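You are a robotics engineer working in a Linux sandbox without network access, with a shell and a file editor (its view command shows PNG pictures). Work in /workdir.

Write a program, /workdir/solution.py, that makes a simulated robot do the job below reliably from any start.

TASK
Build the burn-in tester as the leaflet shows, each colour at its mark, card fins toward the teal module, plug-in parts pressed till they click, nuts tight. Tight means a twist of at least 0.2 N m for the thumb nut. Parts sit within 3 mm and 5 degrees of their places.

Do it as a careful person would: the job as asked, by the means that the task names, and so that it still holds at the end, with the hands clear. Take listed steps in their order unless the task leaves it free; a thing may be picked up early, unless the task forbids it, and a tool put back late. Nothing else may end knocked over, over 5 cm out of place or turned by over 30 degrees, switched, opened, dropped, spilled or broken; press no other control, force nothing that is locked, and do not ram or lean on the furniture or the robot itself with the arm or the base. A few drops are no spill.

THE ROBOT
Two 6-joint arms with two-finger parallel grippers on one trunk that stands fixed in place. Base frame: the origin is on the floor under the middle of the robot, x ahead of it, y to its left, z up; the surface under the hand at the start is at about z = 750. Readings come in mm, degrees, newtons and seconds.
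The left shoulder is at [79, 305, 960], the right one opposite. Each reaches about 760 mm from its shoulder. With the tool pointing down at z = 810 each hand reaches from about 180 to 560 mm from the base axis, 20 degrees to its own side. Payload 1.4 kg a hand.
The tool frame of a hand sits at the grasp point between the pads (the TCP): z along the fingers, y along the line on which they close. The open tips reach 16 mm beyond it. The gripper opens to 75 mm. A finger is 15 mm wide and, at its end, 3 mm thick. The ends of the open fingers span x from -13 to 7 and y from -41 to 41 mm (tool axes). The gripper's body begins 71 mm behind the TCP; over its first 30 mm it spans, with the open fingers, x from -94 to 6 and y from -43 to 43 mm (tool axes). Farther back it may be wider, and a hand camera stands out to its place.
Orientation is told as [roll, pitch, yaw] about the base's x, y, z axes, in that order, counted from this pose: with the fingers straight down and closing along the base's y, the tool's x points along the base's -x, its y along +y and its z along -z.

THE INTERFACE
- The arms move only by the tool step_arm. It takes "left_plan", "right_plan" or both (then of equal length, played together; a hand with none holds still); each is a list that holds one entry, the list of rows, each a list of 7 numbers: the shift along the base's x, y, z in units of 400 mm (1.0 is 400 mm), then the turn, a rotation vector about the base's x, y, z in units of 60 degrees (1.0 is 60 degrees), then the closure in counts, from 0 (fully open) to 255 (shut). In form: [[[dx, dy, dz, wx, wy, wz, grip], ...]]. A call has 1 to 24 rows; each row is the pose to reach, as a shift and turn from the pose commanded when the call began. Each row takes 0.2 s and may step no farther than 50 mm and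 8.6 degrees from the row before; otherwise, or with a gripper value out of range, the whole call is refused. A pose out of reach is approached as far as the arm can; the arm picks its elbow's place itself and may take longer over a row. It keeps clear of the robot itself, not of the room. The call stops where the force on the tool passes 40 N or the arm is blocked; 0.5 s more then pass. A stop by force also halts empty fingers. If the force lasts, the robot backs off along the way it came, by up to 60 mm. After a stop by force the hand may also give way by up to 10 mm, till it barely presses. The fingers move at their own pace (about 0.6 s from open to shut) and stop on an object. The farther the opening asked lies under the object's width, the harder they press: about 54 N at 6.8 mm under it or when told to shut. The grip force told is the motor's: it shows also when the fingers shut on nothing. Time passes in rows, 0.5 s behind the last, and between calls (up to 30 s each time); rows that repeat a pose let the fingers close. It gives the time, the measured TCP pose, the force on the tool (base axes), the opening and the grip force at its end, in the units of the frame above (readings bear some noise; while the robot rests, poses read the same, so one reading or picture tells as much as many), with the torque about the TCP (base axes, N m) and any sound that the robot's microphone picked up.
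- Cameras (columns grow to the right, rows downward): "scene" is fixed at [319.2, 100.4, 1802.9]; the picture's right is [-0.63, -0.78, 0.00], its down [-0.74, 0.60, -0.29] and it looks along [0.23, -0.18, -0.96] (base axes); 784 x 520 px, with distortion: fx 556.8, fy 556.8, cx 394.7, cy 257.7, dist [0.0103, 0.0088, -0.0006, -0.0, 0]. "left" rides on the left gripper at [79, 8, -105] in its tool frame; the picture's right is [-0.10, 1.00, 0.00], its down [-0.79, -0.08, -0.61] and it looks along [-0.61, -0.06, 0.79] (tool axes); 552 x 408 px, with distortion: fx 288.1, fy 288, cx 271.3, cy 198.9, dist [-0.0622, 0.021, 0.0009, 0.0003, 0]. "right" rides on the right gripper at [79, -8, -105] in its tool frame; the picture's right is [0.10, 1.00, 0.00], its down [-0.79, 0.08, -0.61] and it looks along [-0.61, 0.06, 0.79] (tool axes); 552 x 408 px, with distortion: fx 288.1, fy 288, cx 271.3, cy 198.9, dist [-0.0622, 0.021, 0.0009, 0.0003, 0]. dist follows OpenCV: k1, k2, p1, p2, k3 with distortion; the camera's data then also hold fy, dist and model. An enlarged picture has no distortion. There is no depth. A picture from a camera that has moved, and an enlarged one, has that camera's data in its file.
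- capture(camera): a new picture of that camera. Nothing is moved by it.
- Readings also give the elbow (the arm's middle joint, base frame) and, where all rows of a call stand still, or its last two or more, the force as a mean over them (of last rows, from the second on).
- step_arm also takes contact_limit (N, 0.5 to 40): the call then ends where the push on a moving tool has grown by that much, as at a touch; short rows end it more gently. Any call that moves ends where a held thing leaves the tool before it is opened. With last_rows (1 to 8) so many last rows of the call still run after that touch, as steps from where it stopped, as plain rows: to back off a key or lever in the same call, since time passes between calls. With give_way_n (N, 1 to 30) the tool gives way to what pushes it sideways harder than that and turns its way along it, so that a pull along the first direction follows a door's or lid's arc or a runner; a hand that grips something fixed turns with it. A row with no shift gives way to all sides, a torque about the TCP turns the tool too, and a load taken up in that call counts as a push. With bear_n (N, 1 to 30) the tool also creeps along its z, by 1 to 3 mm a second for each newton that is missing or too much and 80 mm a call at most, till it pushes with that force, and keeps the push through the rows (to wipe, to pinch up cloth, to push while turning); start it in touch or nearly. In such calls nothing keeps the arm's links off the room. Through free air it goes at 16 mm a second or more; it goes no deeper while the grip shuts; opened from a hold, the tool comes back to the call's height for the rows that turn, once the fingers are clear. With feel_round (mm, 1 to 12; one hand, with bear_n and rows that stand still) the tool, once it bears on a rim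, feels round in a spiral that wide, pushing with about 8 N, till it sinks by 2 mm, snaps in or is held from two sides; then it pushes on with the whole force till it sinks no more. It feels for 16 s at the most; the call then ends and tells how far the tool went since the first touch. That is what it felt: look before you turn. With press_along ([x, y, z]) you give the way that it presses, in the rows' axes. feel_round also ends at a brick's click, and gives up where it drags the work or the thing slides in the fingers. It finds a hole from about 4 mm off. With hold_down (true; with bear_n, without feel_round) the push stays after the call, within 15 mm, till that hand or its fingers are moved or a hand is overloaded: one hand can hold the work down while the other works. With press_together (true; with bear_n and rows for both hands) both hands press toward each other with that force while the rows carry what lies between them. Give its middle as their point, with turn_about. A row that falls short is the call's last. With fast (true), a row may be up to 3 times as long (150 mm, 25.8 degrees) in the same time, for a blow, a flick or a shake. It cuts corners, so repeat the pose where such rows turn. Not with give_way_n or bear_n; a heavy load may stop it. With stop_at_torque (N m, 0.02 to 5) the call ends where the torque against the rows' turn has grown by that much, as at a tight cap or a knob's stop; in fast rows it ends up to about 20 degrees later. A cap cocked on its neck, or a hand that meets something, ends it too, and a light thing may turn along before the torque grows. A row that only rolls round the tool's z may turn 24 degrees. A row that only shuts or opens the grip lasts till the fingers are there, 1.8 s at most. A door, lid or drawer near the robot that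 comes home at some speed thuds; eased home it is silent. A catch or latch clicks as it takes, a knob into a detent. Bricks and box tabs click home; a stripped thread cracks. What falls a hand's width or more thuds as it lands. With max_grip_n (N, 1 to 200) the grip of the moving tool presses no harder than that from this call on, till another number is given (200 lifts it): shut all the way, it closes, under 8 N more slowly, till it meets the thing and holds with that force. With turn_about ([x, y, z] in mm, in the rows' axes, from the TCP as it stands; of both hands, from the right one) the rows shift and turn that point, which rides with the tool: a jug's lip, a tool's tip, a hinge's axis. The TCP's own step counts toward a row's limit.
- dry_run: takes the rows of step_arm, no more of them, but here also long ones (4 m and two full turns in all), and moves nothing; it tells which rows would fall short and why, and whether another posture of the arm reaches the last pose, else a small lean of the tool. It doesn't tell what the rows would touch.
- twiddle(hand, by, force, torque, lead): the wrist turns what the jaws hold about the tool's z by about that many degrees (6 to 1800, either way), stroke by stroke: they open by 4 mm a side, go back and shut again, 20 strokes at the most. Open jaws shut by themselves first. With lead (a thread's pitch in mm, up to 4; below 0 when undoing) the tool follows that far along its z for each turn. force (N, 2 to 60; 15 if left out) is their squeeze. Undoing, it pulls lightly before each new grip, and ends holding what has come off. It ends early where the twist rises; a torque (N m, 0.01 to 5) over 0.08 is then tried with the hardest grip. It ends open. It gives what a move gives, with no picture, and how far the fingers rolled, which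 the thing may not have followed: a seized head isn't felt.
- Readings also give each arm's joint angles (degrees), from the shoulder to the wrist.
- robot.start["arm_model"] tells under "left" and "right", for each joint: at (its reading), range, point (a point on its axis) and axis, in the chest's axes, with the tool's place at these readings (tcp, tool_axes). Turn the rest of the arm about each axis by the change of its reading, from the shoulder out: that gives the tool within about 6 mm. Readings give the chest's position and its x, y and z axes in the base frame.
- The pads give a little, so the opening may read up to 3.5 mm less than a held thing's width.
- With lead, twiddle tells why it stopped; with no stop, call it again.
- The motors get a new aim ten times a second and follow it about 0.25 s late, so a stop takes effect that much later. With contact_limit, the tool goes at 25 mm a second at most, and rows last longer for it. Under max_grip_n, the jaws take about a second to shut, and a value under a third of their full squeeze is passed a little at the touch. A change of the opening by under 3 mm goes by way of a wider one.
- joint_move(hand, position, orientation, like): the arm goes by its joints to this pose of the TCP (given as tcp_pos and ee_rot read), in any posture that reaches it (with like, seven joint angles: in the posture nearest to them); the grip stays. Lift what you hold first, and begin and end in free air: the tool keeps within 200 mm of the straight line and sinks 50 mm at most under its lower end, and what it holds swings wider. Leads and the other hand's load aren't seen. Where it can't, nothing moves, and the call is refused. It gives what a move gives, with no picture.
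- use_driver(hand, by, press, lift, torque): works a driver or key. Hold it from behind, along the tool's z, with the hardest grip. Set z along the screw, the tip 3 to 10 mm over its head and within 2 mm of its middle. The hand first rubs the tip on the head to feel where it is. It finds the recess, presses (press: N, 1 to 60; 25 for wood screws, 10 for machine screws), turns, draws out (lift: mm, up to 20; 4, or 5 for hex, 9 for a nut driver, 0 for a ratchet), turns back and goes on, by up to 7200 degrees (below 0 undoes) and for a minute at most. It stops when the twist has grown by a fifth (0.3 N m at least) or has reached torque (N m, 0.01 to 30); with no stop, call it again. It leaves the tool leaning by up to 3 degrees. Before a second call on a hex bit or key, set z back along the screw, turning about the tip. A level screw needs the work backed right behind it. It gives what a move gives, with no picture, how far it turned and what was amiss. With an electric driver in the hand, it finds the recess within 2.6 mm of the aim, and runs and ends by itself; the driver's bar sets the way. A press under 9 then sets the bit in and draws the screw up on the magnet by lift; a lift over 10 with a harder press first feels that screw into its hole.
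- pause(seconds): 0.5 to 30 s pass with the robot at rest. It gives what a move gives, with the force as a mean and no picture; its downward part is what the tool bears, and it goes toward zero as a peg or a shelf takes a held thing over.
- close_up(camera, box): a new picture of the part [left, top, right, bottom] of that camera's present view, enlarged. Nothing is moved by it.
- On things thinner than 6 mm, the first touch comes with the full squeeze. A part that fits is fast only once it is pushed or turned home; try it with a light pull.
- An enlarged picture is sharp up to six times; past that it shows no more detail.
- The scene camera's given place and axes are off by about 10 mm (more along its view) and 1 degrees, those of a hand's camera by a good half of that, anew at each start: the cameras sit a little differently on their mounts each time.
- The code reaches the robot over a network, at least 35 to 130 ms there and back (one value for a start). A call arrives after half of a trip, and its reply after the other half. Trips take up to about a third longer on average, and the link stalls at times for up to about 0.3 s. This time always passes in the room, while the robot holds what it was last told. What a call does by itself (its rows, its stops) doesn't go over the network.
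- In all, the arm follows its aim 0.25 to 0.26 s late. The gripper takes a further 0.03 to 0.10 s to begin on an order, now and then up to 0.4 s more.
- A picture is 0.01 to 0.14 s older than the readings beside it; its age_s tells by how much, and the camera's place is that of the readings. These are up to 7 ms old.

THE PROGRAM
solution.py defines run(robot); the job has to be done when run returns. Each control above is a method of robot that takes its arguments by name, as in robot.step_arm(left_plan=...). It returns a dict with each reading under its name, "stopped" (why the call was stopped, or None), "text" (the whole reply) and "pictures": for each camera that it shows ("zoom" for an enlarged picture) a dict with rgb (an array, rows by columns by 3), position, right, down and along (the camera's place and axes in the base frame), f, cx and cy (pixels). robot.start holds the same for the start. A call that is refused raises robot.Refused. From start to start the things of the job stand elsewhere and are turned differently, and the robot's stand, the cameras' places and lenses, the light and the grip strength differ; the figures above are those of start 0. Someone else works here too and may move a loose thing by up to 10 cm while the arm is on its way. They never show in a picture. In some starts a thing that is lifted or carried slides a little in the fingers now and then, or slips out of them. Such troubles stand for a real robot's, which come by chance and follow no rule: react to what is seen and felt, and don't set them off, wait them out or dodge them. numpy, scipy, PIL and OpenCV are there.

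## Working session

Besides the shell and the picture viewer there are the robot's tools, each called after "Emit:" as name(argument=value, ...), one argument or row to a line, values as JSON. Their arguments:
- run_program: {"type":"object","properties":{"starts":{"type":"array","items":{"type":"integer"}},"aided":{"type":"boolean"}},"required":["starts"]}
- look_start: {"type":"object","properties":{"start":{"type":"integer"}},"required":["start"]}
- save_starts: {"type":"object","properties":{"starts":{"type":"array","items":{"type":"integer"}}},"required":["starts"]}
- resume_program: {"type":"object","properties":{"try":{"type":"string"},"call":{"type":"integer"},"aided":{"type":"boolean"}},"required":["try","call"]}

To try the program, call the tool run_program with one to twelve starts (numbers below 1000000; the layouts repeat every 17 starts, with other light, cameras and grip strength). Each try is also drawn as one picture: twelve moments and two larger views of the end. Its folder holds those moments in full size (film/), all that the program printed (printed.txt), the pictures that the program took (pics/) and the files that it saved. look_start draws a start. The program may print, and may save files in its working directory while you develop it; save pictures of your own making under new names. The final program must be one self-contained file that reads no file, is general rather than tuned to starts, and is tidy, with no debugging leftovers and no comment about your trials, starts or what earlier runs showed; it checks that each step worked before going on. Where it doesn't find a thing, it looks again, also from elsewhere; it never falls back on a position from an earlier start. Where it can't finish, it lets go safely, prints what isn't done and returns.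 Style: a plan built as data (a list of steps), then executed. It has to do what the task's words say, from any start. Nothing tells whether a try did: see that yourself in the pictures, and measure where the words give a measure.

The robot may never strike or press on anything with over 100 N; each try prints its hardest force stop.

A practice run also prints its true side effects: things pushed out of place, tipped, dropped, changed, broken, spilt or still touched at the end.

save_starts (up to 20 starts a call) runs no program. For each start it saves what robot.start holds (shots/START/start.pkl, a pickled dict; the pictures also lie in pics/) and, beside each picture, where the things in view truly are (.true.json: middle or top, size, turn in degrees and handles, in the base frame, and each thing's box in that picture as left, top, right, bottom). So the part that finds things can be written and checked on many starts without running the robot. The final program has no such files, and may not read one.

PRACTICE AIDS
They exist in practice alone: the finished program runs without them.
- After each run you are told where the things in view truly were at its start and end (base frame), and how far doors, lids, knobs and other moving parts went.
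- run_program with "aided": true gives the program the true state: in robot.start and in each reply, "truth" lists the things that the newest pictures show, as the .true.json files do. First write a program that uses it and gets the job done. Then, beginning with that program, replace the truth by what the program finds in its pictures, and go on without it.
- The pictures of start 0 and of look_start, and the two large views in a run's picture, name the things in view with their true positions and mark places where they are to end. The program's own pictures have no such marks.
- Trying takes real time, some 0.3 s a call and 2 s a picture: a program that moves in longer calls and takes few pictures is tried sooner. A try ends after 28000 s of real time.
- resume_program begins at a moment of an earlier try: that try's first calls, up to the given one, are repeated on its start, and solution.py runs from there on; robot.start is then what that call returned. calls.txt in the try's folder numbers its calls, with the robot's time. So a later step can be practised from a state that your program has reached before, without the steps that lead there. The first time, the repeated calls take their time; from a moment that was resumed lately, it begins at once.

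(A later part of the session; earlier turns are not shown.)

```bash
cd /workdir; cat src/b_track.py src/c_models.py src/e_hand.py
```

```text
# ---------------------------------------------------------------- shapes and edge fitting

COLOURS = {
    'wood': (222, 190, 145), 'pcb': (35, 120, 70), 'black': (42, 42, 46), 'navy': (45, 72, 120),
    'steel': (170, 175, 182), 'post': (105, 130, 115), 'gold': (225, 215, 150), 'brass': (195, 168, 65),
    'teal': (45, 155, 145), 'grey': (125, 125, 135), 'blue': (45, 75, 190), 'purple': (135, 60, 175),
    'red': (210, 55, 65), 'yellow': (225, 195, 45), 'green': (55, 175, 85), 'white': (225, 228, 228),
    'orange': (228, 125, 50), 'finger': (50, 50, 52), 'card': (45, 45, 40), 'hole': (30, 28, 25)}
FLAWS = np.array([0.2, 0.2])  # by how much a thing's outline may be swollen, and its size be off, against its model
PAINTS = list(COLOURS)
PALETTE = np.array(list(COLOURS.values()), np.float32)


def box(paint, x, y, z):
    return paint, -1, (x[0], y[0], z[0]), (x[1], y[1], z[1])


def block(paint, x, y, length, width, z):
    return box(paint, (x - length / 2, x + length / 2), (y - width / 2, y + width / 2), z)


def rod(paint, axis, middle, radius, span):
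    lo, hi = np.array(middle, float) - radius, np.array(middle, float) + radius
    lo[axis], hi[axis] = span
    return paint, axis, lo, hi


def frame(paint, x, y, length, width, wall, z):
    """Four walls round a pocket; length and width are the outer ones."""
    return ([block(paint, x + s * (length - wall) / 2, y, wall, width, z) for s in (-1, 1)]
            + [block(paint, x, y + s * (width - wall) / 2, length - 2 * wall, wall, z) for s in (-1, 1)])


class Shape:
    """A rigid thing made of boxes and rods along its axes, with points spread over their edges."""

    def __init__(self, solids, spacing=2.0):
        self.solids = solids
        self.paint = np.array([PAINTS.index(s[0]) for s in solids])
        self.axis = np.array([s[1] for s in solids])
        self.lo = np.array([s[2] for s in solids], np.float32)
        self.hi = np.array([s[3] for s in solids], np.float32)
        self.low, self.high = self.lo.min(0), self.hi.max(0)
        self.middle = (self.low + self.high) / 2.0
        self.radius = np.median(self.hi - self.lo, axis=1) / 2 * (self.axis >= 0)
        self.corners = np.array([[(self.low, self.high)[i >> k & 1][k] for k in range(3)] for i in range(8)])
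        self.spacing = spacing
        edges = [e for i in range(len(solids)) for e in self._edges(i)]
        self.points, self.ways, self.owner = self._stack(edges)

    @staticmethod
    def _stack(edges):
        return (np.concatenate([p for p, _, _ in edges]),
                np.concatenate([np.broadcast_to(w, p.shape) for p, w, _ in edges]),
                np.concatenate([np.full(len(p), i) for p, _, i in edges]))

    def _line(self, i, k, point):
        length = self.hi[i, k] - self.lo[i, k]
        count = int(length / self.spacing + 0.3)
        points = np.tile(np.asarray(point, float), (count, 1))
        points[:, k] = self.lo[i, k] + length * (np.arange(count) + 1) / (count + 1)
        return points, np.eye(3)[k], i

    def _edges(self, i):
        lo, hi, k = self.lo[i], self.hi[i], self.axis[i]
        thin = hi - lo < 0.3
        if k < 0:
            for k in range(3):
                a, b = (k + 1) % 3, (k + 2) % 3
                for u in (hi[a], lo[a])[:2 - thin[a]]:
                    for v in (hi[b], lo[b])[:2 - thin[b]]:
                        yield self._line(i, k, u * np.eye(3)[a] + v * np.eye(3)[b])
            return
        a, b = np.eye(3)[(k + 1) % 3], np.eye(3)[(k + 2) % 3]
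        radius = (hi - lo) @ a / 2
        count = max(8, int(2 * np.pi * radius / self.spacing))
        angle = np.arange(count)[:, None] * 2 * np.pi / count
        for end in (hi[k], lo[k])[:2 - thin[k]]:
            points = (lo + hi) / 2 + radius * (np.cos(angle) * a + np.sin(angle) * b)
            points[:, k] = end
            yield points, np.cos(angle) * b - np.sin(angle) * a, i

    def outline(self, eye):
        """The fixed edge points together with the rods' silhouettes as seen from eye."""
        edges = []
        for i in np.nonzero(self.axis >= 0)[0]:
            k = self.axis[i]
            middle = (self.lo[i] + self.hi[i]) / 2
            side = np.cross(np.eye(3)[k], eye - middle)
            side *= (self.hi[i] - self.lo[i])[(k + 1) % 3] / 2 / max(norm(side), 1e-6)
            edges += [self._line(i, k, middle + side), self._line(i, k, middle - side)]
        if not edges:
            return self.points, self.ways, self.owner
        return tuple(np.concatenate(p) for p in zip((self.points, self.ways, self.owner), self._stack(edges)))

    def edges(self, view, place, others):
        return Edges(view, self, place, others)

    def cast(self, eye, rays):
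        """Distance, solid and face (0 to 2: normal axis, 3: round) that each ray meets first."""
        eye, rays = eye.astype(np.float32), rays.astype(np.float32)
        slope = 1 / np.where(np.abs(rays) < 1e-7, np.float32(1e-7), rays)
        a, b = (self.low - eye) * slope, (self.high - eye) * slope
        near = np.nonzero(np.minimum(a, b).max(1) <= np.maximum(a, b).min(1))[0]
        depth = np.full(len(rays), np.inf, np.float32)
        solid, face = np.zeros((2, len(rays)), int)
        if not len(near):
            return depth, solid, face
        rays, slope = rays[near], slope[near]
        a = (self.lo - eye).T[:, None, :] * slope.T[:, :, None]
        b = (self.hi - eye).T[:, None, :] * slope.T[:, :, None]
        enters, leave = np.minimum(a, b), np.maximum(a, b).min(0)
        enter = enters.max(0)
        for i in np.nonzero(self.axis >= 0)[0]:
            across = [(self.axis[i] + 1) % 3, (self.axis[i] + 2) % 3]
            radius = (self.hi[i] - self.lo[i])[across[0]] / 2
            off, way = (eye - (self.lo[i] + self.hi[i]) / 2)[across], rays[:, across]
            square = (way * way).sum(1) + 1e-9
            mid = -(way @ off) / square
            room = (radius ** 2 - ((off + way * mid[:, None]) ** 2).sum(1)) / square
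            half = np.sqrt(np.maximum(room, 0))
            enter[:, i] = np.where(room > 0, np.maximum(enter[:, i], mid - half), np.inf)
            leave[:, i] = np.minimum(leave[:, i], mid + half)
        enter[(enter > leave) | (enter < 0)] = np.inf
        first, rows = enter.argmin(1), np.arange(len(near))
        planes = enters[:, rows, first]
        depth[near], solid[near] = enter[rows, first], first
        face[near] = np.where(depth[near] > planes.max(0) + 1e-3, 3, planes.argmax(0))
        return depth, solid, face


def joined(bodies):
    """One shape made of placed shapes that stand square to each other."""
    return Shape([(paint, axis, *np.sort(apply(place, (lo, hi)), axis=0)) for shape, place in bodies
                  for paint, axis, lo, hi in shape.solids], bodies[0][0].spacing)


class View:
    """A picture without distortion and the pose of its camera (x right, y down, z along)."""

    def __init__(self, picture):
        image = np.asarray(picture['rgb'])
        self.f, self.centre = float(picture['f']), np.array([picture['cx'], picture['cy']], float)
        if picture.get('dist') is not None:
            cx, cy = self.centre
            seen = np.array([[self.f, 0, cx], [0, picture.get('fy', self.f), cy], [0, 0, 1]])
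            ideal = np.array([[self.f, 0, cx], [0, self.f, cy], [0, 0, 1]])
            maps = cv2.initUndistortRectifyMap(seen, np.asarray(picture['dist'], float), None, ideal,
                                               image.shape[1::-1], cv2.CV_32FC1)
            image = cv2.remap(image, *maps, cv2.INTER_CUBIC, borderMode=cv2.BORDER_REPLICATE)
        self.rgb = image
        self.size = np.array(image.shape[1::-1])
        self.smooth = cv2.GaussianBlur(image.astype(np.float32), (0, 0), 0.7)
        u, _, v = np.linalg.svd(np.array([picture['right'], picture['down'], picture['along']], float).T)
        self.pose = pose(picture['position'], u @ v)
        self.blind = np.zeros(image.shape[:2], np.uint8)

    def project(self, points):
        local = apply(inv(self.pose), points)
        return local[..., :2] / np.maximum(local[..., 2:], 1.0) * self.f + self.centre

    def rays(self, pixels):
        rays = np.c_[(np.reshape(pixels, (-1, 2)) - self.centre) / self.f, np.ones(np.size(pixels) // 2)]
        return rays / np.linalg.norm(rays, axis=1)[:, None] @ self.pose[:3, :3].T

    def on_plane(self, pixels, z):
        rays = self.rays(pixels)
        return self.pose[:3, 3] + rays * ((z - self.pose[2, 3]) / rays[:, 2])[:, None]

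    def blank(self, pieces):
        """Marks what the convex pieces hide."""
        for piece in pieces:
            cv2.fillConvexPoly(self.blind, cv2.convexHull(np.rint(self.project(piece)).astype(np.int32)), 1)
        self.blind = cv2.dilate(self.blind, np.ones((2 * int(2 + self.f / 300) + 1,) * 2, np.uint8))

    def sees(self, pixels, margin=3):
        inside = np.all((pixels > margin) & (pixels < self.size - 1 - margin), axis=-1)
        u, v = np.moveaxis(np.clip(pixels, 0, self.size - 1).astype(int), -1, 0)
        return inside & (self.blind[v, u] == 0)

    def sample(self, pixels):
        pixels = pixels.astype(np.float32)
        return cv2.remap(self.smooth, pixels[..., 0], pixels[..., 1], cv2.INTER_LINEAR,
                         borderMode=cv2.BORDER_REPLICATE)

    def colours(self, points, bodies):
        """The colour seen at each point; not a number where the point is hidden."""
        pixels = self.project(points)
        shown = self.trace(pixels, bodies)[0] > np.linalg.norm(points - self.pose[:3, 3], axis=1) - 2
        return np.where((shown & self.sees(pixels))[:, None], self.sample(pixels[None])[0], np.nan)

    def trace(self, pixels, bodies):
        """Distance, body (-1: the table), solid and shade (paint * 4 + face) behind each pixel."""
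        rays = self.rays(pixels)
        depth = np.full(len(rays), 1e5)
        body, solid, shade = np.full(len(rays), -1), np.zeros(len(rays), int), np.full(len(rays), 2)
        for k, (shape, place) in enumerate(bodies):
            back = inv(place)
            d, s, f = shape.cast(apply(back, self.pose[:3, 3]), rays @ back[:3, :3].T)
            hit = d < depth
            depth[hit], body[hit], solid[hit], shade[hit] = d[hit], k, s[hit], (shape.paint[s] * 4 + f)[hit]
        return depth, body, solid, shade


class Edges:
    """The edges of a placed shape that one view shows, with the colour step expected across each."""

    def __init__(self, view, shape, place, others=(), limit=900):
        self.view = view
        points, ways, owner = shape.outline(apply(inv(place), view.pose[:3, 3]))
        keep = np.nonzero(view.sees(view.project(apply(place, points)), 6))[0]
        if len(keep) > 3 * limit:
            keep = np.sort(np.random.default_rng(0).choice(keep, 3 * limit, replace=False))
        self.index, self.points, self.ways, owner = keep, points[keep], ways[keep], owner[keep]
        self.count = 0
        if not len(keep):
            return
        pixels, normals = self.locate(place)
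        distance = np.linalg.norm(apply(place, self.points) - view.pose[:3, 3], axis=1)
        sides = np.concatenate([pixels - 1.2 * normals, pixels + 1.2 * normals])
        depth, body, solid, shade = (a.reshape(2, -1) for a in view.trace(sides, [(shape, place), *others]))
        slack = 0.6 + 5 * distance / view.f + np.sqrt(3 * shape.radius[owner] * distance / view.f)
        mine = (body == 0) & (solid == owner) & (np.abs(depth - distance) < slack)
        painted = shade[0] // 4 != shade[1] // 4
        good = mine.any(0) & (depth > distance - slack).all(0) & (shade[0] != shade[1])
        eaves = (body < 0) & (np.abs(self.points[:, 2] - 4.75) < 1) & (place[2, 3] < TABLE + 6) & (np.abs(self.ways[:, 2]) < 0.5)
        shade[eaves], lit = 3, ~eaves.any(0)  # under an overhang the table lies in shadow
        self.index, self.points, self.ways = keep[good], self.points[good], self.ways[good]
        self.shade, self.painted, self.count = shade[:, good], (painted & lit)[good], int(good.sum())
        self.step = (PALETTE[self.shade[1] // 4] - PALETTE[self.shade[0] // 4]) * lit[good, None]
        self.outward, self.scale = ((body[0] == 0) * 1.0 - (body[1] == 0))[good], (view.f / distance)[good]

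    def locate(self, place):
        pixels = self.view.project(apply(place, self.points))
        along = self.view.project(apply(place, self.points + 0.1 * self.ways)) - pixels
        along /= np.linalg.norm(along, axis=1)[:, None] + 1e-9
        return pixels, along[:, ::-1] * (1, -1)

    def learn_colours(self, place):
        """Replaces the nominal colour steps by those that the picture shows beside the edges."""
        pixels, normals = self.locate(place)
        seen = self.view.sample(np.array([pixels - 2 * normals, pixels + 2 * normals]))
        pair = self.shade.min(0) * 1000 + self.shade.max(0)
        sign = np.where(self.shade[0] < self.shade[1], 1, -1)[:, None]
        for key in np.unique(pair):
            rows = pair == key
            if rows.sum() >= 4:
                step = np.median(((seen[1] - seen[0]) * sign)[rows], axis=0) * sign[rows]
                self.step[rows] = 0.25 * self.step[rows] + 0.75 * step

    def response(self, place, reach):
        """How well the expected step shows at each whole-pixel offset along each edge's normal."""
        pixels, normals = self.locate(place)
        offsets = np.arange(-reach - 2, reach + 3)
        line = pixels[:, None] + offsets[:, None] * normals[:, None]
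        aside = normals[:, None, ::-1] * (1.3, -1.3)
        profile = sum(self.view.sample(line + k * aside) for k in (-1, 0, 1)) / 3
        change = profile[:, 2:] - profile[:, :-2]
        way = self.step / (np.linalg.norm(self.step, axis=1)[:, None] + 1e-3)
        forward = np.einsum('nsc,nc->ns', change, way)
        astray = np.linalg.norm(change - forward[..., None] * way[:, None], axis=2)
        vague = np.linalg.norm(self.step, axis=1)[:, None] < 8
        return pixels, normals, np.where(vague, np.linalg.norm(change, axis=2), forward - 0.3 * astray)

    def measure(self, place, reach):
        """Offset in pixels from each edge to its match, and the match's weight."""
        pixels, normals, score = self.response(place, reach)
        inner = score[:, 1:-1]
        peaks = (inner >= score[:, :-2]) & (inner >= score[:, 2:])
        offsets = np.arange(-reach, reach + 1)
        best = (np.sqrt(np.maximum(inner, 0)) * peaks * np.exp(-0.6 * (offsets / reach) ** 2)).argmax(1)
        rows = np.arange(self.count)
        a, b, c = score[rows, best], score[rows, best + 1], score[rows, best + 2]
        offset = offsets[best] + np.clip(0.5 * (a - c) / np.minimum(a - 2 * b + c, -1e-3), -0.6, 0.6)
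        weight = np.clip((b - 4) / 25, 0, 1) * peaks[rows, best] * np.where(self.painted, 1, 0.4)
        return pixels, normals, offset, weight

    def slopes(self, place, normals):
        """Pixels along the normals for each mm and degree of a nudge of the shape."""
        view = self.view
        world = apply(place, self.points)
        local = apply(inv(view.pose), world)
        push = np.c_[normals, -(normals * local[:, :2]).sum(1) / local[:, 2]] * (view.f / local[:, 2:])
        push = push @ view.pose[:3, :3].T
        return np.c_[push, np.radians(np.cross(world - place[:3, 3], push))]

    def flaws(self, pixels, normals):
        """Pixels along the normals for each mm by which the thing is swollen and by which it is larger."""
        spokes = pixels - pixels.mean(0)
        growth = (spokes * normals).sum(1) / (np.sqrt((spokes ** 2).sum(1).mean()) + 1)
        return np.c_[self.outward, growth] * self.scale[:, None]

    def best_shift(self, place, reach):
        """The shift in the picture, up to reach pixels, under which the edges match best."""
        _, normals, score = self.response(place, int(1.42 * reach) + 1)
        score = np.clip(score, 0, 45)[self.painted][::1 + self.count // 400]
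        normals = normals[self.painted][::1 + self.count // 400]
        grid = np.mgrid[-reach:reach + 1, -reach:reach + 1].reshape(2, -1).T
        column = np.rint(normals @ grid.T).astype(int) + score.shape[1] // 2
        total = np.take_along_axis(score, column, 1).sum(0) * (1 - 0.12 * (grid ** 2).sum(1) / reach ** 2)
        return grid[total.argmax()]


class Fit:
    """A fitted pose, the share of the edges that matched, their number and the pose's information.

    Its support is that share among the edges that fix the pose's least proven direction.
    """

    def __init__(self, place, share=0.0, count=0, information=None, support=0.0):
        self.pose, self.share, self.count, self.information, self.support = place, share, count, information, support
        self.merit = share * min(1, count / 40) * min(1, 0.6 + support)


def fit_shape(views, shape, guess, covariance, others=(), search=0, reaches=(6, 4, 3, 2), start=None):
    """Fits a shape to its edges in the views, held to the guess by its covariance."""
    prior = np.linalg.inv(covariance)
    place = guess if start is None else start
    flawed = np.diag(np.r_[np.zeros(6), FLAWS ** -2])
    flawed[:6, :6] = prior
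    if search:
        edges = shape.edges(views[0], place, others)
        if edges.count < 8 or edges.painted.sum() < 6:
            return Fit(guess)
        shift = edges.best_shift(place, int(search))
        normals = edges.locate(place)[1]
        slopes = edges.slopes(place, normals) * np.sqrt(20 / edges.count)
        wanted = normals @ shift * np.sqrt(20 / edges.count)
        place = nudged(place, np.linalg.solve(slopes.T @ slopes + prior, slopes.T @ wanted))
    for turn, reach in enumerate(reaches):
        if turn in (0, len(reaches) - 2):
            found = [e for e in (shape.edges(v, place, others) for v in views) if e.count]
            if sum(e.count for e in found) < 8:
                return Fit(guess)
            for edges in found if turn else ():
                edges.learn_colours(place)
        matches = [e.measure(place, reach) for e in found]
        slopes = np.concatenate([np.c_[e.slopes(place, m[1]), e.flaws(*m[:2])] for e, m in zip(found, matches)])
        offset, weight = (np.concatenate([m[k] for m in matches]) for k in (2, 3))
        gone, twist = np.r_[between(guess, place), 0, 0], np.zeros(8)
        for scale in np.geomspace(reach, max(0.6, reach / 5), 5):
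            trust = weight / (1 + ((offset - slopes @ twist) / scale) ** 2) ** 1.5
            information = slopes.T @ (slopes * trust[:, None]) / (1 + trust.sum() / 150)
            pull = slopes.T @ (offset * trust) / (1 + trust.sum() / 150)
            twist = np.linalg.solve(information + flawed, pull - flawed @ gone)
        place = nudged(place, twist[:6])
    information = information[:6, :6] - information[:6, 6:] @ np.linalg.solve((information + flawed)[6:, 6:], information[6:, :6])
    painted = np.concatenate([e.painted & (np.linalg.norm(e.step, axis=1) > 20) for e in found])
    met = (np.abs(offset - slopes @ twist) < 1.3) & (weight > np.where(painted, 0.15, 0.06))
    matched = met & painted
    proven, expected = (slopes[rows, :6].T @ slopes[rows, :6] + 3 * prior for rows in (matched, painted))
    support = np.linalg.eigvals(np.linalg.solve(expected, proven)).real.min()
    return Fit(place, matched.sum() / max(painted.sum(), 1), int(met.sum()), information, support)


def search_shape(views, shape, guess, covariance, others=(), good=0.7, tries=12):
    """Fits a shape from starts scattered round the guess until one matches well."""
    rng, spread = np.random.default_rng(len(shape.points)), np.sqrt(np.diag(covariance))
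    scale = views[0].f / norm(apply(guess, shape.middle) - views[0].pose[:3, 3])
    blur = scale * (spread[:3].max() + np.radians(spread[3:].max()) * norm(shape.high - shape.low) / 4)
    reaches = [r for r in (12, 9, 6, 4, 3, 2) if r < max(5, 2.5 * blur)]
    best = Fit(guess)
    for turn in range(tries):
        start = nudged(guess, rng.multivariate_normal(np.zeros(6), covariance) * (turn > 2))
        search = min(70, (2.5 if turn != 2 else 6) * blur + 2) if turn else 0
        fit = fit_shape(views, shape, guess, 4 * covariance, others, search, reaches, start)
        best = max(best, fit, key=lambda f: f.merit)
        if best.share > good and best.support > 0.3 and (turn or blur < 3):
            break
    return fit_shape(views, shape, guess, 4 * covariance, others, 0, (3, 2, 2), best.pose) if best.count else best


# ---------------------------------------------------------------- the kit

PCB, POST_TOP, STUD_TOP = 13.6, 79.6, 99.0
ROW = 26.0 * np.arange(2, -3, -1)
POSTS = ((12.0, 79.0), (12.0, -79.0))
KIT_PAINTS = {'module': ('grey', 'teal'), 'card': ('red', 'yellow', 'green', 'white', 'orange'),
              'fuse': ('purple', 'orange', 'orange', 'purple', 'orange')}
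MARKS = {'module': [(-74.5, y, PCB) for y in (106, -106)], 'card': [(-24.8, y, 34.5) for y in ROW],
         'fuse': [(-65.5, y, PCB) for y in ROW]}


def chassis_shape(marks):
    """Origin on the table under the middle, x toward the fan sockets; the marks run from +y to -y."""
    film = (PCB, PCB + 0.05)
    solids = [block('steel', 0, 0, 177, 258, (4, 13)), block('pcb', 0, 0, 172.6, 252, (13, PCB))]
    solids += [box('navy', x, (-64, 64), (PCB, 46.75)) for x in ((-24.7, -21.7), (46.3, 49.3))]
    for side, (x, y), mark in zip((1, -1), POSTS, marks['module']):
        solids += [rod('gold', 2, (end, side * 122, 0), 2.5, film) for end in (-82, 82)]
        solids += frame('black', 58, side * 106, 19, 25, 1.8, (PCB, 19.3))
        solids += frame('black', -45, side * 106, 45, 25, 2, (PCB, 19.1))
        solids += frame('navy', 71, side * 36, 22.2, 66.8, 2.7, (PCB, 29.5))
        solids += [rod('post', 2, (x, y, 0), 5.5, (PCB, POST_TOP)), rod('steel', 2, (x, y, 0), 2.8, (POST_TOP, STUD_TOP)),
                   block(mark, -74.5, side * 106, 6, 24, film)]
    for tooth in zip([*(ROW + 1.5), -64], [64, *(ROW - 1.5)]):
        solids += [box('navy', x, tooth, (PCB, 48.3)) for x in ((-21.7, -18), (42.3, 46.3))]
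    for y, card, fuse in zip(ROW, marks['card'], marks['fuse']):
        solids += frame('black', 12, y, 53.3, 6.5, 2.2, (PCB, 20.7)) + frame('black', -57.7, y, 8.2, 22.1, 2.6, (PCB, 21.2))
        solids += [rod(card, 0, (0, y, 34.5), 6, (-24.75, -24.7)), block(fuse, -65.5, y, 6, 16, film)]
    return Shape(solids)


def module_shape(paint):
    return Shape([block(paint, 0, 0, 52.3, 29.9, (5.9, 25.5)), block('black', 0, 0, 40, 20, (0, 5.9))], 1.5)


def relay_shape():
    return Shape([block('blue', 0, 0, 20.7, 27.9, (5.3, 33.0)), block('black', 0, 0, 14, 20.2, (0, 5.3))], 1.2)


def fan_shape():
    return Shape([block('black', 0, 0, 15, 60, (0, 60))], 1.5)


def card_shape(paint):
    """The fins stand out toward -y."""
    return Shape([block(paint, 0, 0, 47.6, 11.7, (52.7, 64)), block('card', 0, 0, 66, 1.6, (7.5, 53.3)),
                  block('card', 0, 0, 48, 1.6, (0, 7.5)), box('grey', (-13, 13), (-7, -0.8), (20, 43.4))], 1.5)


def fuse_shape(paint):
    return Shape([block(paint, 0, 0, 5, 18.9, (7.1, 19.2))] + [block('steel', 0, y, 0.8, 5.3, (0, 7.1)) for y in (-4.9, 4.9)], 0.8)


def bar_shape():
    return Shape([block('steel', 0, 0, 22, 180, (0, 9))] + [rod('hole', 2, (0, y, 0), 3.4, (9, 9.05)) for _, y in POSTS], 1.5)


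def nut_shape():
    return Shape([rod('brass', 2, (0, 0, 0), 12.55, (4, 14)), rod('brass', 2, (0, 0, 0), 7, (0, 4)),
                  rod('hole', 2, (0, 0, 0), 3.5, (14, 14.05))], 1.0)


def rack_shape():
    return Shape([block('black', 0, 0, 80, 170, (0, 4))]
                 + [s for k in range(-2, 3) for s in frame('black', 0, 32 * k, 73.4, 9, 3, (4, 20))])


def fan_tray_shape():
    return Shape([block('black', 0, 0, 44, 176, (0, 4))] + [s for y in (-48, 48) for s in frame('black', 0, y, 22, 67, 2.7, (4, 15))])


def fuse_strip_shape():
    return Shape([block('black', 0, 0, 30, 180, (0, 3.7))] + [block('black', 0, 36 * k, 8.6, 23, (3.7, 11.2)) for k in range(-2, 3)], 1.5)


def bar_rest_shape():
    return Shape([block('black', 0, 0, 36, 130, (0, 4))] + [block('black', 0, y, 28, 6, (4, 12)) for y in (-50, 50)])


# ---------------------------------------------------------------- the gripper

OPEN, TIP = 75.0, 16.0
PAD = np.array([0.0, 0.0, 8.0])
FINGER = np.array([(16, -4, 2.5), (3, -15.5, 5.2), (-8, -26, 7.3), (-27, -45, 15), (-45, -72, 22.7), (-52, -94, 26),
                   (-66, -94, 30)])  # z, far x, thickness
CAMERA_BOX = np.mgrid[-13:13:4j, -13:13:4j, -24:2:4j].reshape(3, -1).T
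HAND_BOUNDS = np.array([(-94, -55, -80), (-94, 55, -80), (100, 0, -110), (0, -45, TIP), (0, 45, TIP)])
FINGER_OUTLINE = (((6, 3.46, 13.5), (6, 7.08, -5.9), 24, 1), ((6, 8.08, -10.9), (6, 22.66, -45), 14, 1),
                  ((6, 0.7, 15.8), (6, 1.5, 15.8), 6, 1), ((-4.74, 0, 15), (-15.5, 0, 2.77), 14, -1),
                  ((-17.5, 0, 0.27), (-32.8, 0, -25), 10, -1))


def finger_sections(gap, side, heights):
    """Corners of one finger's cross-sections, in the tool's frame."""
    far, thick = (np.interp(heights, FINGER[::-1, 0], FINGER[::-1, k]) for k in (1, 2))
    return np.array([[(x, side * (gap / 2 + y), z) for x in (a, 6) for y in (0, t)] for z, a, t in zip(heights, far, thick)])


def gripper_outlines(gap):
    """Convex pieces of the gripper that the hand camera sees."""
    pieces = [np.array([(x, y, z) for x in (-94, 7) for y in (-gap / 2 - 36, gap / 2 + 36) for z in (-62, -100)])]
    for side in (1, -1):
        sections = finger_sections(gap, side, FINGER[:, 0])
        pieces += [sections[k:k + 2].reshape(-1, 3) for k in range(len(sections) - 1)]
    return pieces


@lru_cache(maxsize=None)
def jaw_points(gap):
    """Points over the fingers, the body and the wrist, in the tool's frame."""
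    points = []
    for side in (1, -1):
        for a, b, c, d in finger_sections(gap, side, np.r_[16:-10:-4, -12:-66:-5]):
            count = int((c[0] - a[0]) / 5) + 2
            points += [np.linspace(a, c, count), np.linspace(b, d, count), np.linspace(a, b, 5)[1:-1], [(c + d) / 2]]
    wide = max(43, gap / 2 + 30)
    points.append(np.mgrid[-94:6:15j, -wide:wide:15j, -64:-101:2j].reshape(3, -1).T)
    ring = 38 * np.array([(np.cos(a), np.sin(a), 0) for a in np.arange(16) * np.pi / 8])
    return np.concatenate(points + [ring + (-44, 0, z) for z in (-120, -150, -180, -210, -250)])


def gripper_points(gap, camera):
    """Points over the whole gripper with its camera, in the tool's frame."""
    stalk = np.linspace(camera[:3, 3] - 10 * camera[:3, 2], (-10, 0, -125), 12)
    return np.concatenate([jaw_points(round(gap, 1)), apply(camera, CAMERA_BOX), stalk])


def clearance(points, bodies):
    """The least distance from the points to the table and the bodies; negative inside them."""
    least = points[:, 2].min() - TABLE
    for shape, place in bodies:
        local = apply(inv(place), points)
        near = local[np.all((local > shape.low - 25) & (local < shape.high + 25), axis=1)][:, None]
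        if len(near):
            outside = np.maximum(shape.lo - near, near - shape.hi)
            least = min(least, (np.linalg.norm(np.maximum(outside, 0), axis=2) + np.minimum(outside.max(2), 0)).min())
    return float(least)


def skyline(points, bodies):
    """How high each of the points has to be to pass safely over the bodies near it."""
    heights = np.full(len(points), TABLE + 45)
    for shape, place in bodies:
        corners = apply(place, shape.corners)
        near = np.all((points > corners.min(0) - 40)[:, :2] & (points < corners.max(0) + 40)[:, :2], axis=1)
        heights[near] = np.maximum(heights[near], corners[:, 2].max() + 20)
    return heights


class FingerEdges(Edges):
    """The dark fingers' outline against what lies behind them."""

    def __init__(self, view, place):
        points, ways = [], []
        for side in (1, -1):
            for a, b, count, sense in FINGER_OUTLINE[:5 if view.gap > 60 else 3]:
                a, b = (np.add(p, (0, view.gap / 2, 0)) * (1, side, 1) for p in (a, b))
                points.append(np.linspace(a, b, count))
                ways.append(np.tile((b - a) / norm(b - a) * side * sense, (count, 1)))
        points, ways = np.concatenate(points), np.concatenate(ways)
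        keep = view.sees(view.project(apply(place, points)), 6)
        self.view, self.points, self.ways, self.count = view, points[keep], ways[keep], int(keep.sum())
        self.painted, self.step = np.ones(self.count, bool), np.full((self.count, 3), 100.0)
        self.outward, self.scale = np.zeros((2, self.count))

    def learn_colours(self, place):
        """The fingers are darker than nearly everything, so the nominal step stays."""


class Fingers:
    @staticmethod
    def edges(view, place, others):
        return FingerEdges(view, place)
```

```bash
cd /workdir; cat src/i_plan.py; cat dev/lib.py dev/devlog.py; grep -h "XX" runs/043_start1003/log.txt | cut -c1-420 | head -40
```

```text
# ---------------------------------------------------------------- choosing grasps

STANDOFF = 55.0
DRAG = 65.0
PINCH = Grip(0, 8.4, 10, 8, 0, -6, (-64, 64))
WORK_X, WORK_Y = 398.0, -45.0  # where the chassis has to stand for upright hands to reach both studs
STEEP_TILTS = (*range(0, 30, 6), *range(30, 55), 58, 62, 66, 70)

# a pose of a part, how far it is lifted from there, by how much the fingers open there at the most,
# how hard it is pressed there and whether the closing line is levelled for it
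Station = namedtuple('Station', 'pose lift spare press level', defaults=(25, OPEN, 0, False))


class Grasp:
    """A pose of the tool in the part's frame; level is that pose once the shut fingers have set the part square."""

    def __init__(self, arm, grip, turn, tilt, cant=0.0, swivel=0.0, rough=False):
        self.arm, self.tilt, self.cant, self.width = arm, tilt, cant, grip.width
        self.rough = rough or bool(cant)  # the fingertips may graze what the part lies on
        self.opening = min(OPEN, grip.width + grip.spare + 0.7 * abs(swivel))
        self.pose, self.level = (pose(Z * grip.height, rot(Z * (grip.yaw + turn + yaw)) @ rot(X * slope) @ aim(0, tilt))
                                 @ pose(Z * (grip.depth - TIP)) for slope, yaw in ((cant, swivel), (0, 0)))
        self.cost = grip.cost + abs(cant) + abs(swivel) + (0 if rough else 0.5 * abs(tilt - 12))

    def like(self, other):
        return self.arm is other.arm and norm(rotvec(self.pose @ inv(other.pose))) < 10

    def suits(self, lie):
        """Whether the gripper clears the table when the part lies on it that way."""
        tool = flat(0, 0, 0, TABLE + 3 * bool(self.cant)) @ lie @ self.level
        return tool[2, 2] < -0.3 and crowding_cost(self.arm, tool, self.opening, [], -1.5) < np.inf


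def grasps_of(part, arms, exact=True):
    """The grasps that are good for fitting the part or, if not exact, at least for moving it."""
    grasps = [Grasp(arm, grip, turn + flip, tilt, cant) for arm in arms for grip in part.grips for turn in part.turns
              for flip in (0, 180) for tilt in (part.tilts if exact else STEEP_TILTS)
              for cant in grip.cants if not (exact and cant)]
    if part.astray and (part.loose or not exact):
        tilts = range(-42, 61, 2) if exact or part.kind == 'bar' else range(-180, 180, 2)
        grasps += [Grasp(arm, shallower, flip, tilt, 0, swivel, True) for arm in arms for grip in part.rescues
                   for shallower in (grip, grip._replace(cost=grip.cost + 12, depth=grip.depth - 2))
                   for flip in (0, 180) for tilt in tilts for swivel in grip.swivels]
    return grasps


def reach_cost(arm, tool, station):
    """How hard it is for the arm to get to the tool's pose, to press there and to get away; infinite if it can't."""
    room = arm.room(tool) if tool[2, 2] < -0.2 else 0
    least = room if room < 3 else min(room, arm.room(shifted(tool, Z * station.lift)), arm.room(tool @ pose(-Z * STANDOFF)))
    if least < (7 if station.press else 3):
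        return np.inf
    pressing = arm.room(arm.real(arm.strained(arm.reading_for(tool), -Z * station.press))) if station.press else room
    barred = sum(norm(between(tool, goal) * (1, 1, 1, 6, 6, 6)) < 100 for goal in arm.barred)
    return max(0.0, 35 - room) ** 2 / 25 + 5 * max(0.0, 10 - least) + max(0.0, -pressing) + 60 * barred


def crowding_cost(arm, tool, opening, bodies, least):
    """How near the gripper comes to other things there and on its way there; infinite if it hits them."""
    points = gripper_points(opening, arm.camera)
    tips = points[:, 2] > -12
    near = clearance(apply(tool, points[tips]), bodies)
    if near <= least:
        return np.inf
    far = clearance(np.r_[apply(tool, points[~tips]), apply(tool @ pose(-Z * STANDOFF), points)], bodies)
    return np.inf if far < 1.5 else 3 * max(0.0, 2.5 - near) + 2 * max(0.0, 10 - far) + 10 * max(0.0, 3 - far)


def rank(grasps, stations, bodies):
    """Cost and grasp, cheapest first, of those that work at every station."""
    queue = [(grasp.cost, k, 0) for k, grasp in enumerate(grasps)]
    heapq.heapify(queue)
    while queue:
        cost, k, checks = heapq.heappop(queue)
        if checks == 2 * len(stations):
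            yield cost, grasps[k]
            continue
        grasp, station = grasps[k], stations[checks % len(stations)]
        tool = station.pose @ (grasp.level if station.level else grasp.pose)
        if checks < len(stations):
            cost += reach_cost(grasp.arm, tool, station)
        else:
            opening = min(grasp.opening, grasp.width + station.spare)
            cost += crowding_cost(grasp.arm, tool, opening, bodies, -2.0 if grasp.cant else -1.0 if grasp.rough else 0.3)
        if cost < np.inf:
            heapq.heappush(queue, (cost, k, checks + 1))


def best_grasp(grasps, stations, bodies):
    return next(rank(grasps, stations, bodies), (np.inf, None))


def workable(grasps, stations, bodies, count, lie):
    """The cheapest few grasps, unlike each other, that suit the lie and work at the stations."""
    found = []
    for _, grasp in rank([grasp for grasp in grasps if grasp.suits(lie)], stations, bodies):
        if not any(map(grasp.like, found)):
            found.append(grasp)
        if len(found) == count:
            break
    return found


def free_spots(cell, part, lie, near):
    """For each spot on the front of the bench, the nearest first, the part's poses in that lie that have room round them."""
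    spots, bodies = np.mgrid[290:561:30, -430:351:30].reshape(2, -1).T, cell.obstacles(part)
    outline = apply(lie, part.shape.corners)
    low, high = outline.min(0) - 28, outline.max(0) + 28
    footprint = np.mgrid[low[0]:high[0]:8j, low[1]:high[1]:12j, 10:11].reshape(3, -1).T
    for spot in sorted(spots, key=lambda spot: norm(spot - near)):
        places = [flat(*spot, yaw) for yaw in range(0, 360, 15)]
        yield [place @ lie for place in places if apply(place, footprint)[:, 0].min() > cell.front + 15
               and clearance(apply(place, footprint), bodies) > 8]


def plan_move(cell, part, lie, firsts, seconds, onward):
    """A first grasp and a place where it lays the part in that lie, for one of the second grasps to take it onward."""
    origin, bodies, best = Station(part.pose), cell.obstacles(part), (np.inf, None, None)
    firsts = workable(firsts, [origin], bodies, 4, lie)
    if firsts:
        bases = [grasps[0].arm.chain.base for grasps in (firsts, seconds if onward else firsts)]
        least = best_grasp(firsts, [origin], bodies)[0] + best_grasp(seconds, onward, bodies)[0] + 30 * part.astray
        for tried, places in enumerate(free_spots(cell, part, lie, np.mean(bases, axis=0) * (0, 1) + (380, 0))):
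            for place in places:
                cost, first = best_grasp(firsts, [origin, Station(shifted(place, Z * 3), level=True)], bodies)
                if cost < best[0]:
                    cost += best_grasp(seconds, [Station(place), *onward], bodies)[0]
                    best = min(best, (cost, first, place), key=itemgetter(0))
            if best[0] < least + 5 + tried / 2:
                break
    return best[1:]


def plan_staging(cell, part, arms, goal):
    """A grasp that takes the part and a place to lay it down, from which it reaches the goal in the fewest further moves."""
    movers, bodies = grasps_of(part, cell.arms.values(), False), cell.obstacles(part)
    wanted, onward = grasps_of(part, arms), [goal]
    lies = dict(enumerate(part.lies if part.astray else part.lies[:not part.loose]))
    while wanted:
        reached = []
        for key in list(lies):
            seconds = workable(wanted, onward, bodies, 8, lies[key])
            if seconds:
                reached.append(lies.pop(key))
                grasp, place = plan_move(cell, part, reached[-1], movers, seconds, onward)
                if grasp:
                    return grasp, place
        wanted, onward = [grasp for grasp in movers if lies and any(map(grasp.suits, reached))], []
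    return None, None


def plan_dragging(cell, part):
    """A grasp on the near edge of a nut's rim, with the hand on its side for the sake of reach."""
    grasps = [Grasp(arm, PINCH, turn, 0, cant) for arm in cell.arms.values() for turn in range(0, 360, 4) for cant in PINCH.cants]
    for _, grasp in rank(grasps, [Station(part.pose, 12)], cell.obstacles(part)):
        way = [shifted(part.pose, DRAG * share * grasp.arm.inward(part.pose)) for share in (0.5, 1)]
        if best_grasp([grasp], [Station(place, 12) for place in way], cell.obstacles(part))[1]:
            return grasp
    return None


def find_lane(cell):
    """The least room on the roomiest way that brings the chassis to where both arms can work, and that way."""
    chassis = cell.chassis
    (x, y), yaw = chassis.pose[:2, 3], yaw_of(chassis.pose)
    xs, ys = np.linspace(x, WORK_X, int(abs(x - WORK_X) / 10) + 2), y + np.arange(-120, 121, 4.0)
    points = np.concatenate([apply(t.pose, t.shape.points[::3]) for t in cell.things
                             if t.pose is not None and chassis not in (t, t.holder)])
    aside = np.abs(points[:, 1] - ys[:, None]) - chassis.shape.high[1]
    room = np.array([np.maximum(np.abs(points[:, 0] - x) - chassis.shape.high[0], aside).min(1) for x in xs])
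    penalty = np.maximum(35 - room, 0) ** 2 / 10 + 20 * np.maximum(8 - room, 0) ** 2
    swerve = np.where(np.abs(ys - ys[:, None]) < 13, (ys - ys[:, None]) ** 2 / 8, np.inf)
    cost, origins = np.where(ys == y, 0, np.inf), []
    for row in penalty[1:]:
        origins.append((cost + swerve).argmin(1))
        cost = (cost + swerve).min(1) + row
    columns = [(cost + 4 * penalty[-1] + (ys - WORK_Y) ** 2 / 100).argmin()]
    for origin in origins[:0:-1]:
        columns.insert(0, origin[columns[0]])
    way = [flat(*stop) for stop in zip(xs[1:], ys[columns], np.linspace(yaw, 0, len(columns) + 1)[1:])]
    return room[np.arange(1, len(xs)), columns].min(), way
import os,glob,sys,pickle,time
for _f in sorted(glob.glob('/workdir/src/*.py')): exec(compile(open(_f).read(),_f,'exec'))
exec(open('/workdir/dev/devlog.py').read())
np.set_printoptions(precision=2,suppress=True,linewidth=200)
from mont import mont
def load(s,run='006'): return pickle.load(open(f'/workdir/runs/{run}_start{s}/log.pkl','rb'))['log']
def draw(view,bodies,scale=1,gamma=.7,im=None,flip=False,crop=None):
    im=cv2.resize((255*(view.rgb/255.)**gamma).astype(np.uint8)[...,::-1],None,fx=scale,fy=scale,interpolation=cv2.INTER_CUBIC)
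    for k,(s,p) in enumerate(bodies):
        e=Edges(view,s,p,[b for j,b in enumerate(bodies) if j!=k],limit=9000)
        if not e.count: continue
        px,n=e.locate(p)
        for q,nn,pa in zip(px,n,e.painted):
            t=nn[::-1]*(1,-1);c=(q+.5)*scale-.5
            cv2.line(im,tuple(((c-t*1.2)*16).astype(int)),tuple(((c+t*1.2)*16).astype(int)),(0,0,255) if pa else (255,255,0),1,cv2.LINE_AA,4)
    if crop is not None: im=im[int(crop[1]*scale):int(crop[3]*scale),int(crop[0]*scale):int(crop[2]*scale)]
    return cv2.rotate(im,cv2.ROTATE_180) if flip else im
def tune(make,par,data,free=None,iters=3,fixed=(),spread=(20,20,20,4,4,4),reach=3,pw=.3):
    """data: list of [view,pose,others]; bundle-adjusts shape parameters"""
    par=dict(par);names=[k for k in (free or par) if k not in fixed]
    for it in range(iters):
        S=make(par);alts=[]
        for k in names:
            q=dict(par);q[k]+=1e-3;alts.append(make(q))
        H=np.eye(len(names)+1)*pw;g=np.zeros(len(names)+1);rs=[]
        for d in data:
            v,p=d[0],d[1];oth=d[2] if len(d)>2 else ()
            sp=d[3] if len(d)>3 else spread
            f=fit_shape([v],S,p,sp,oth,reaches=(3,2,2));p=d[1]=f.pose
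            e=Edges(v,S,p,oth,limit=9000)
            if e.count<8: continue
            e.learn_colours(p);px,n,off,w=e.measure(p,reach);Jp=e.slopes(p,n)
            eye=apply(inv(p),v.pose[:3,3]);base=S.outline(eye)[0];cols=[]
            for a in alts:
                o=a.outline(eye)[0]
                cols.append((((o-base)[e.index]@p[:3,:3].T)*Jp[:,:3]).sum(1)/1e-3 if len(o)==len(base) else np.zeros(e.count))
            Jq=np.array(cols+[np.sign(e.step.sum(1))*0]).T
            w=w/(1+(off/1.)**2);rs.append(np.sqrt((w*off**2).sum()/w.sum()))
            A=Jp.T@(Jp*w[:,None])+np.diag(1/np.maximum(sp,1e-3)**2);B=Jq.T@(Jp*w[:,None])
            H+=Jq.T@(Jq*w[:,None])-B@np.linalg.solve(A,B.T);g+=Jq.T@(w*off)-B@np.linalg.solve(A,Jp.T@(w*off))
        x=np.linalg.solve(H,g)
        for k,dx in zip(names,x): par[k]+=float(np.clip(dx*1.3,-.8,.8))
    print('rms',np.round(rs,2));print({k:round(v,2) for k,v in par.items()})
    return par
def tool_of(r,h): return pose(r[h+'_tcp_pos'],Rotation.from_euler('xyz',r[h+'_ee_rot'],degrees=True).as_matrix()@DOWN)
KEPT=[]
def keep(tag,view,arm=None,**kw):
    os.makedirs('kept',exist_ok=True)
    KEPT.append(dict(tag=tag,rgb=view.rgb,f=view.f,centre=view.centre,pose=view.pose.copy(),blind=view.blind,tool=arm and arm.pose,side=arm and arm.side,gap=arm and arm.gap,**kw));pickle.dump(KEPT[-1],open('kept/%03d.pkl'%(len(KEPT)-1),'wb'));KEPT[-1]=None;return view
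def dump(**kw): pickle.dump(dict(log=KEPT,**kw),open('log.pkl','wb'))
def unkeep(d):
    p=d['pose'];v=View(dict(rgb=d['rgb'],f=d['f'],cx=d['centre'][0],cy=d['centre'][1],position=p[:3,3],right=p[:3,0],down=p[:3,1],along=p[:3,2]));v.blind=d['blind'];v.d=d;v.tag=d['tag'];return v
def views_of(run,pre=''): return [unkeep(d) for d in (pickle.load(open(f,'rb')) for f in sorted(glob.glob(f'/workdir/runs/{run}/kept/*.pkl'))) if d['tag'].startswith(pre)]
def pic(v,g=.7): return (255*(v.rgb/255.)**g).astype(np.uint8)[::-1,::-1,::-1]
def quiet(): _LOG[0]=open('log.txt','w')
def truth_things(r):
    out=[]
    for t in r['truth']:
        n=t['name'];c=t['centre'];p=flat(c[0],c[1],t['yaw']+90,t['foot_top_z'][0]);w=n.split()[0]
        s={'retaining':bar_shape,'fan':fan_shape,'plug-in':relay_shape,'network':lambda:module_shape('teal'),'power':lambda:module_shape('grey')}.get(w)
        s=s() if s else card_shape(w) if 'card' in n else fuse_shape(w) if 'fuse' in n else None
        if s: out.append(Thing(n,s,p))
    return out
def tune2(make,par,data,fixed=(),reaches=(10,8,6,5,4,3,3,2),pw=.15,cap=1.5):
    """data: [view,pose,others,spread,anchor]; priors stay anchored"""
    par=dict(par);names=[k for k in par if k not in fixed]
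    for reach in reaches:
        S=make(par);alts=[make({**par,k:par[k]+1e-3}) for k in names]
        H=np.eye(len(names))*pw;g=np.zeros(len(names));rs=[];back=[]
        for d in data:
            v,p,oth,sp,anchor=d;e=Edges(v,S,p,oth,limit=9000)
            if e.count<8: continue
            if reach<5: e.learn_colours(p)
            px,n,off,w=e.measure(p,reach);Jp=e.slopes(p,n)
            eye=apply(inv(p),v.pose[:3,3]);base=S.outline(eye)[0];cols=[]
            for a in alts:
                o=a.outline(eye)[0]
                cols.append((((o-base)[e.index]@p[:3,:3].T)*Jp[:,:3]).sum(1)/1e-3 if len(o)==len(base) else np.zeros(e.count))
            Jq=np.array(cols).T;w=w/(1+(off/(reach/2.5))**2);rs.append(np.sqrt((w*off**2).sum()/w.sum()));w=w/(1+w.sum()/100)
            P=np.diag(1/np.maximum(sp,1e-3)**2);A=Jp.T@(Jp*w[:,None])+P;B=Jq.T@(Jp*w[:,None]);b=Jp.T@(w*off)-P@between(anchor,p)
            H+=Jq.T@(Jq*w[:,None])-B@np.linalg.solve(A,B.T);g+=Jq.T@(w*off)-B@np.linalg.solve(A,b);back.append((d,A,B,b))
        x=np.clip(np.linalg.solve(H,g),-cap,cap)
        for k,dx in zip(names,x): par[k]+=float(dx)
        for d,A,B,b in back: d[1]=nudged(d[1],np.linalg.solve(A,b-B.T@x))
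    print('rms',np.round(rs,2));print({k:round(v,2) for k,v in par.items()})
    return par
import time as _time
_T0=_time.time()
def _fmt(a):
    if isinstance(a,np.ndarray): return '['+' '.join('%.1f'%v for v in a.ravel())+']'
    if isinstance(a,(float,np.floating)): return '%.2f'%a
    return str(a)
_LOG=[None];CAP=[4200]
def log(*a):
    s='%4.0f '%(_time.time()-_T0)+' '.join(map(_fmt,a))
    if _LOG[0] is None: print(s)
    else: _LOG[0].write(s+'\n');_LOG[0].flush()
def say(a):
    import re
    return ' | '.join(l for l in a.text.split('\n') if not re.match(r'(left_|right_|chest|time|truth|left joints|right joints|stops so far)',l) and 'centre' not in l)[:400]
def report(c,p):
    T=[t for t in getattr(c.robot,'truth',None) or [] if norm(np.array(t['centre'])-apply(p.pose,p.shape.middle))<22]
    log(' RESULT',[{k:v for k,v in t.items() if k not in('box','size')} for t in T if p.kind in t['name']],apply(p.pose,p.shape.middle))
 219 XX relay clicked [0.3 0.0 1.7 0.2 6.7 -0.2] [{'name': 'plug-in relay', 'centre': [462.0, -178.0, 781.0], 'yaw': -92.0, 'tilt': 7, 'foot_top_z': [763.0, 799.0]}] 1
 222 XX hold 27.00 [-0.5 -0.7 -0.3 -0.3 0.0 0.0]
 225 XX turned [-12.2 -0.4 -2.4 -0.6 -19.7 0.1] [-2.6 -1.0 8.7] [0.1 0.0 0.1] 
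 231 XX relay turned [0.3 -0.1 2.9 -0.3 -13.0 -0.4] [{'name': 'plug-in relay', 'centre': [457.0, -178.0, 781.0], 'yaw': -91.0, 'tilt': 12, 'foot_top_z': [763.0, 800.0]}] 1
 234 XX hold 27.00 [1.1 -0.8 1.8 0.1 0.0 -0.2]
 235 XX pull 4 [0.6 0.5 0.6 -0.1 0.0 0.1] [-0.5 0.3 -2.8] 27.00 
 237 XX pull 8 [0.9 0.0 1.7 0.3 -0.0 -0.0] [1.6 -0.3 -6.7] 27.00 
 238 XX pull 12 [16.8 5.3 16.6 1.3 -3.3 0.1] [3.1 1.2 -2.2] 27.00 heard: pop
 240 XX []
 243 XX back [-0.3 0.6 -3.3 -0.1 0.5 0.4] [-4.3 -1.3 14.4] 
 248 XX relay after pull [0.3 0.2 2.5 0.1 -10.8 0.1] [{'name': 'plug-in relay', 'centre': [458.0, -178.0, 781.0], 'yaw': -91.0, 'tilt': 11, 'foot_top_z': [763.0, 800.0]}] 1
 293 XX fuse clicked [-0.8 0.2 1.7 3.6 1.1 -1.2] [{'name': 'orange blade fuse', 'centre': [346.0, -122.0, 774.0], 'yaw': -92.0, 'tilt': 4, 'foot_top_z': [764.0, 784.0]}] 2
 297 XX hold 4.30 [-1.2 -0.7 -1.3 0.1 0.1 -0.1]
 303 XX turned [-2.3 7.4 -0.3 -18.1 0.7 0.2] [-1.6 -1.7 11.4] [0.1 0.1 0.1] 
 310 XX fuse turned [-0.4 0.9 4.3 -2.7 0.3 -0.7] [{'name': 'orange blade fuse', 'centre': [346.0, -120.0, 775.0], 'yaw': -91.0, 'tilt': 12, 'foot_top_z': [764.0, 787.0]}] 2
 315 XX hold 4.30 [-1.7 -0.5 -1.2 -0.0 0.1 0.2]
 317 XX pull 4 [0.3 0.2 0.5 -0.1 -0.2 -0.0] [-1.3 -1.0 -2.6] 4.30 
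 319 XX pull 8 [0.8 0.3 0.9 -0.1 -0.4 -0.1] [2.3 0.9 -4.7] 4.30 
 320 XX pull 12 [8.2 6.6 8.0 0.6 -1.6 -0.1] [-0.1 0.0 -2.6] 4.30 heard: pop
 321 XX [{'name': 'orange blade fuse', 'centre': [354.0, -113.0, 783.0], 'yaw': -92.0, 'tilt': 11, 'foot_top_z': [772.0, 794.0]}]
 325 XX back [3.3 3.9 -2.7 0.7 -0.7 0.2] [0.9 0.8 15.8] 
 334 XX fuse after pull [-7.6 -1.3 -1.1 3.6 4.6 -3.0] [] 2
```

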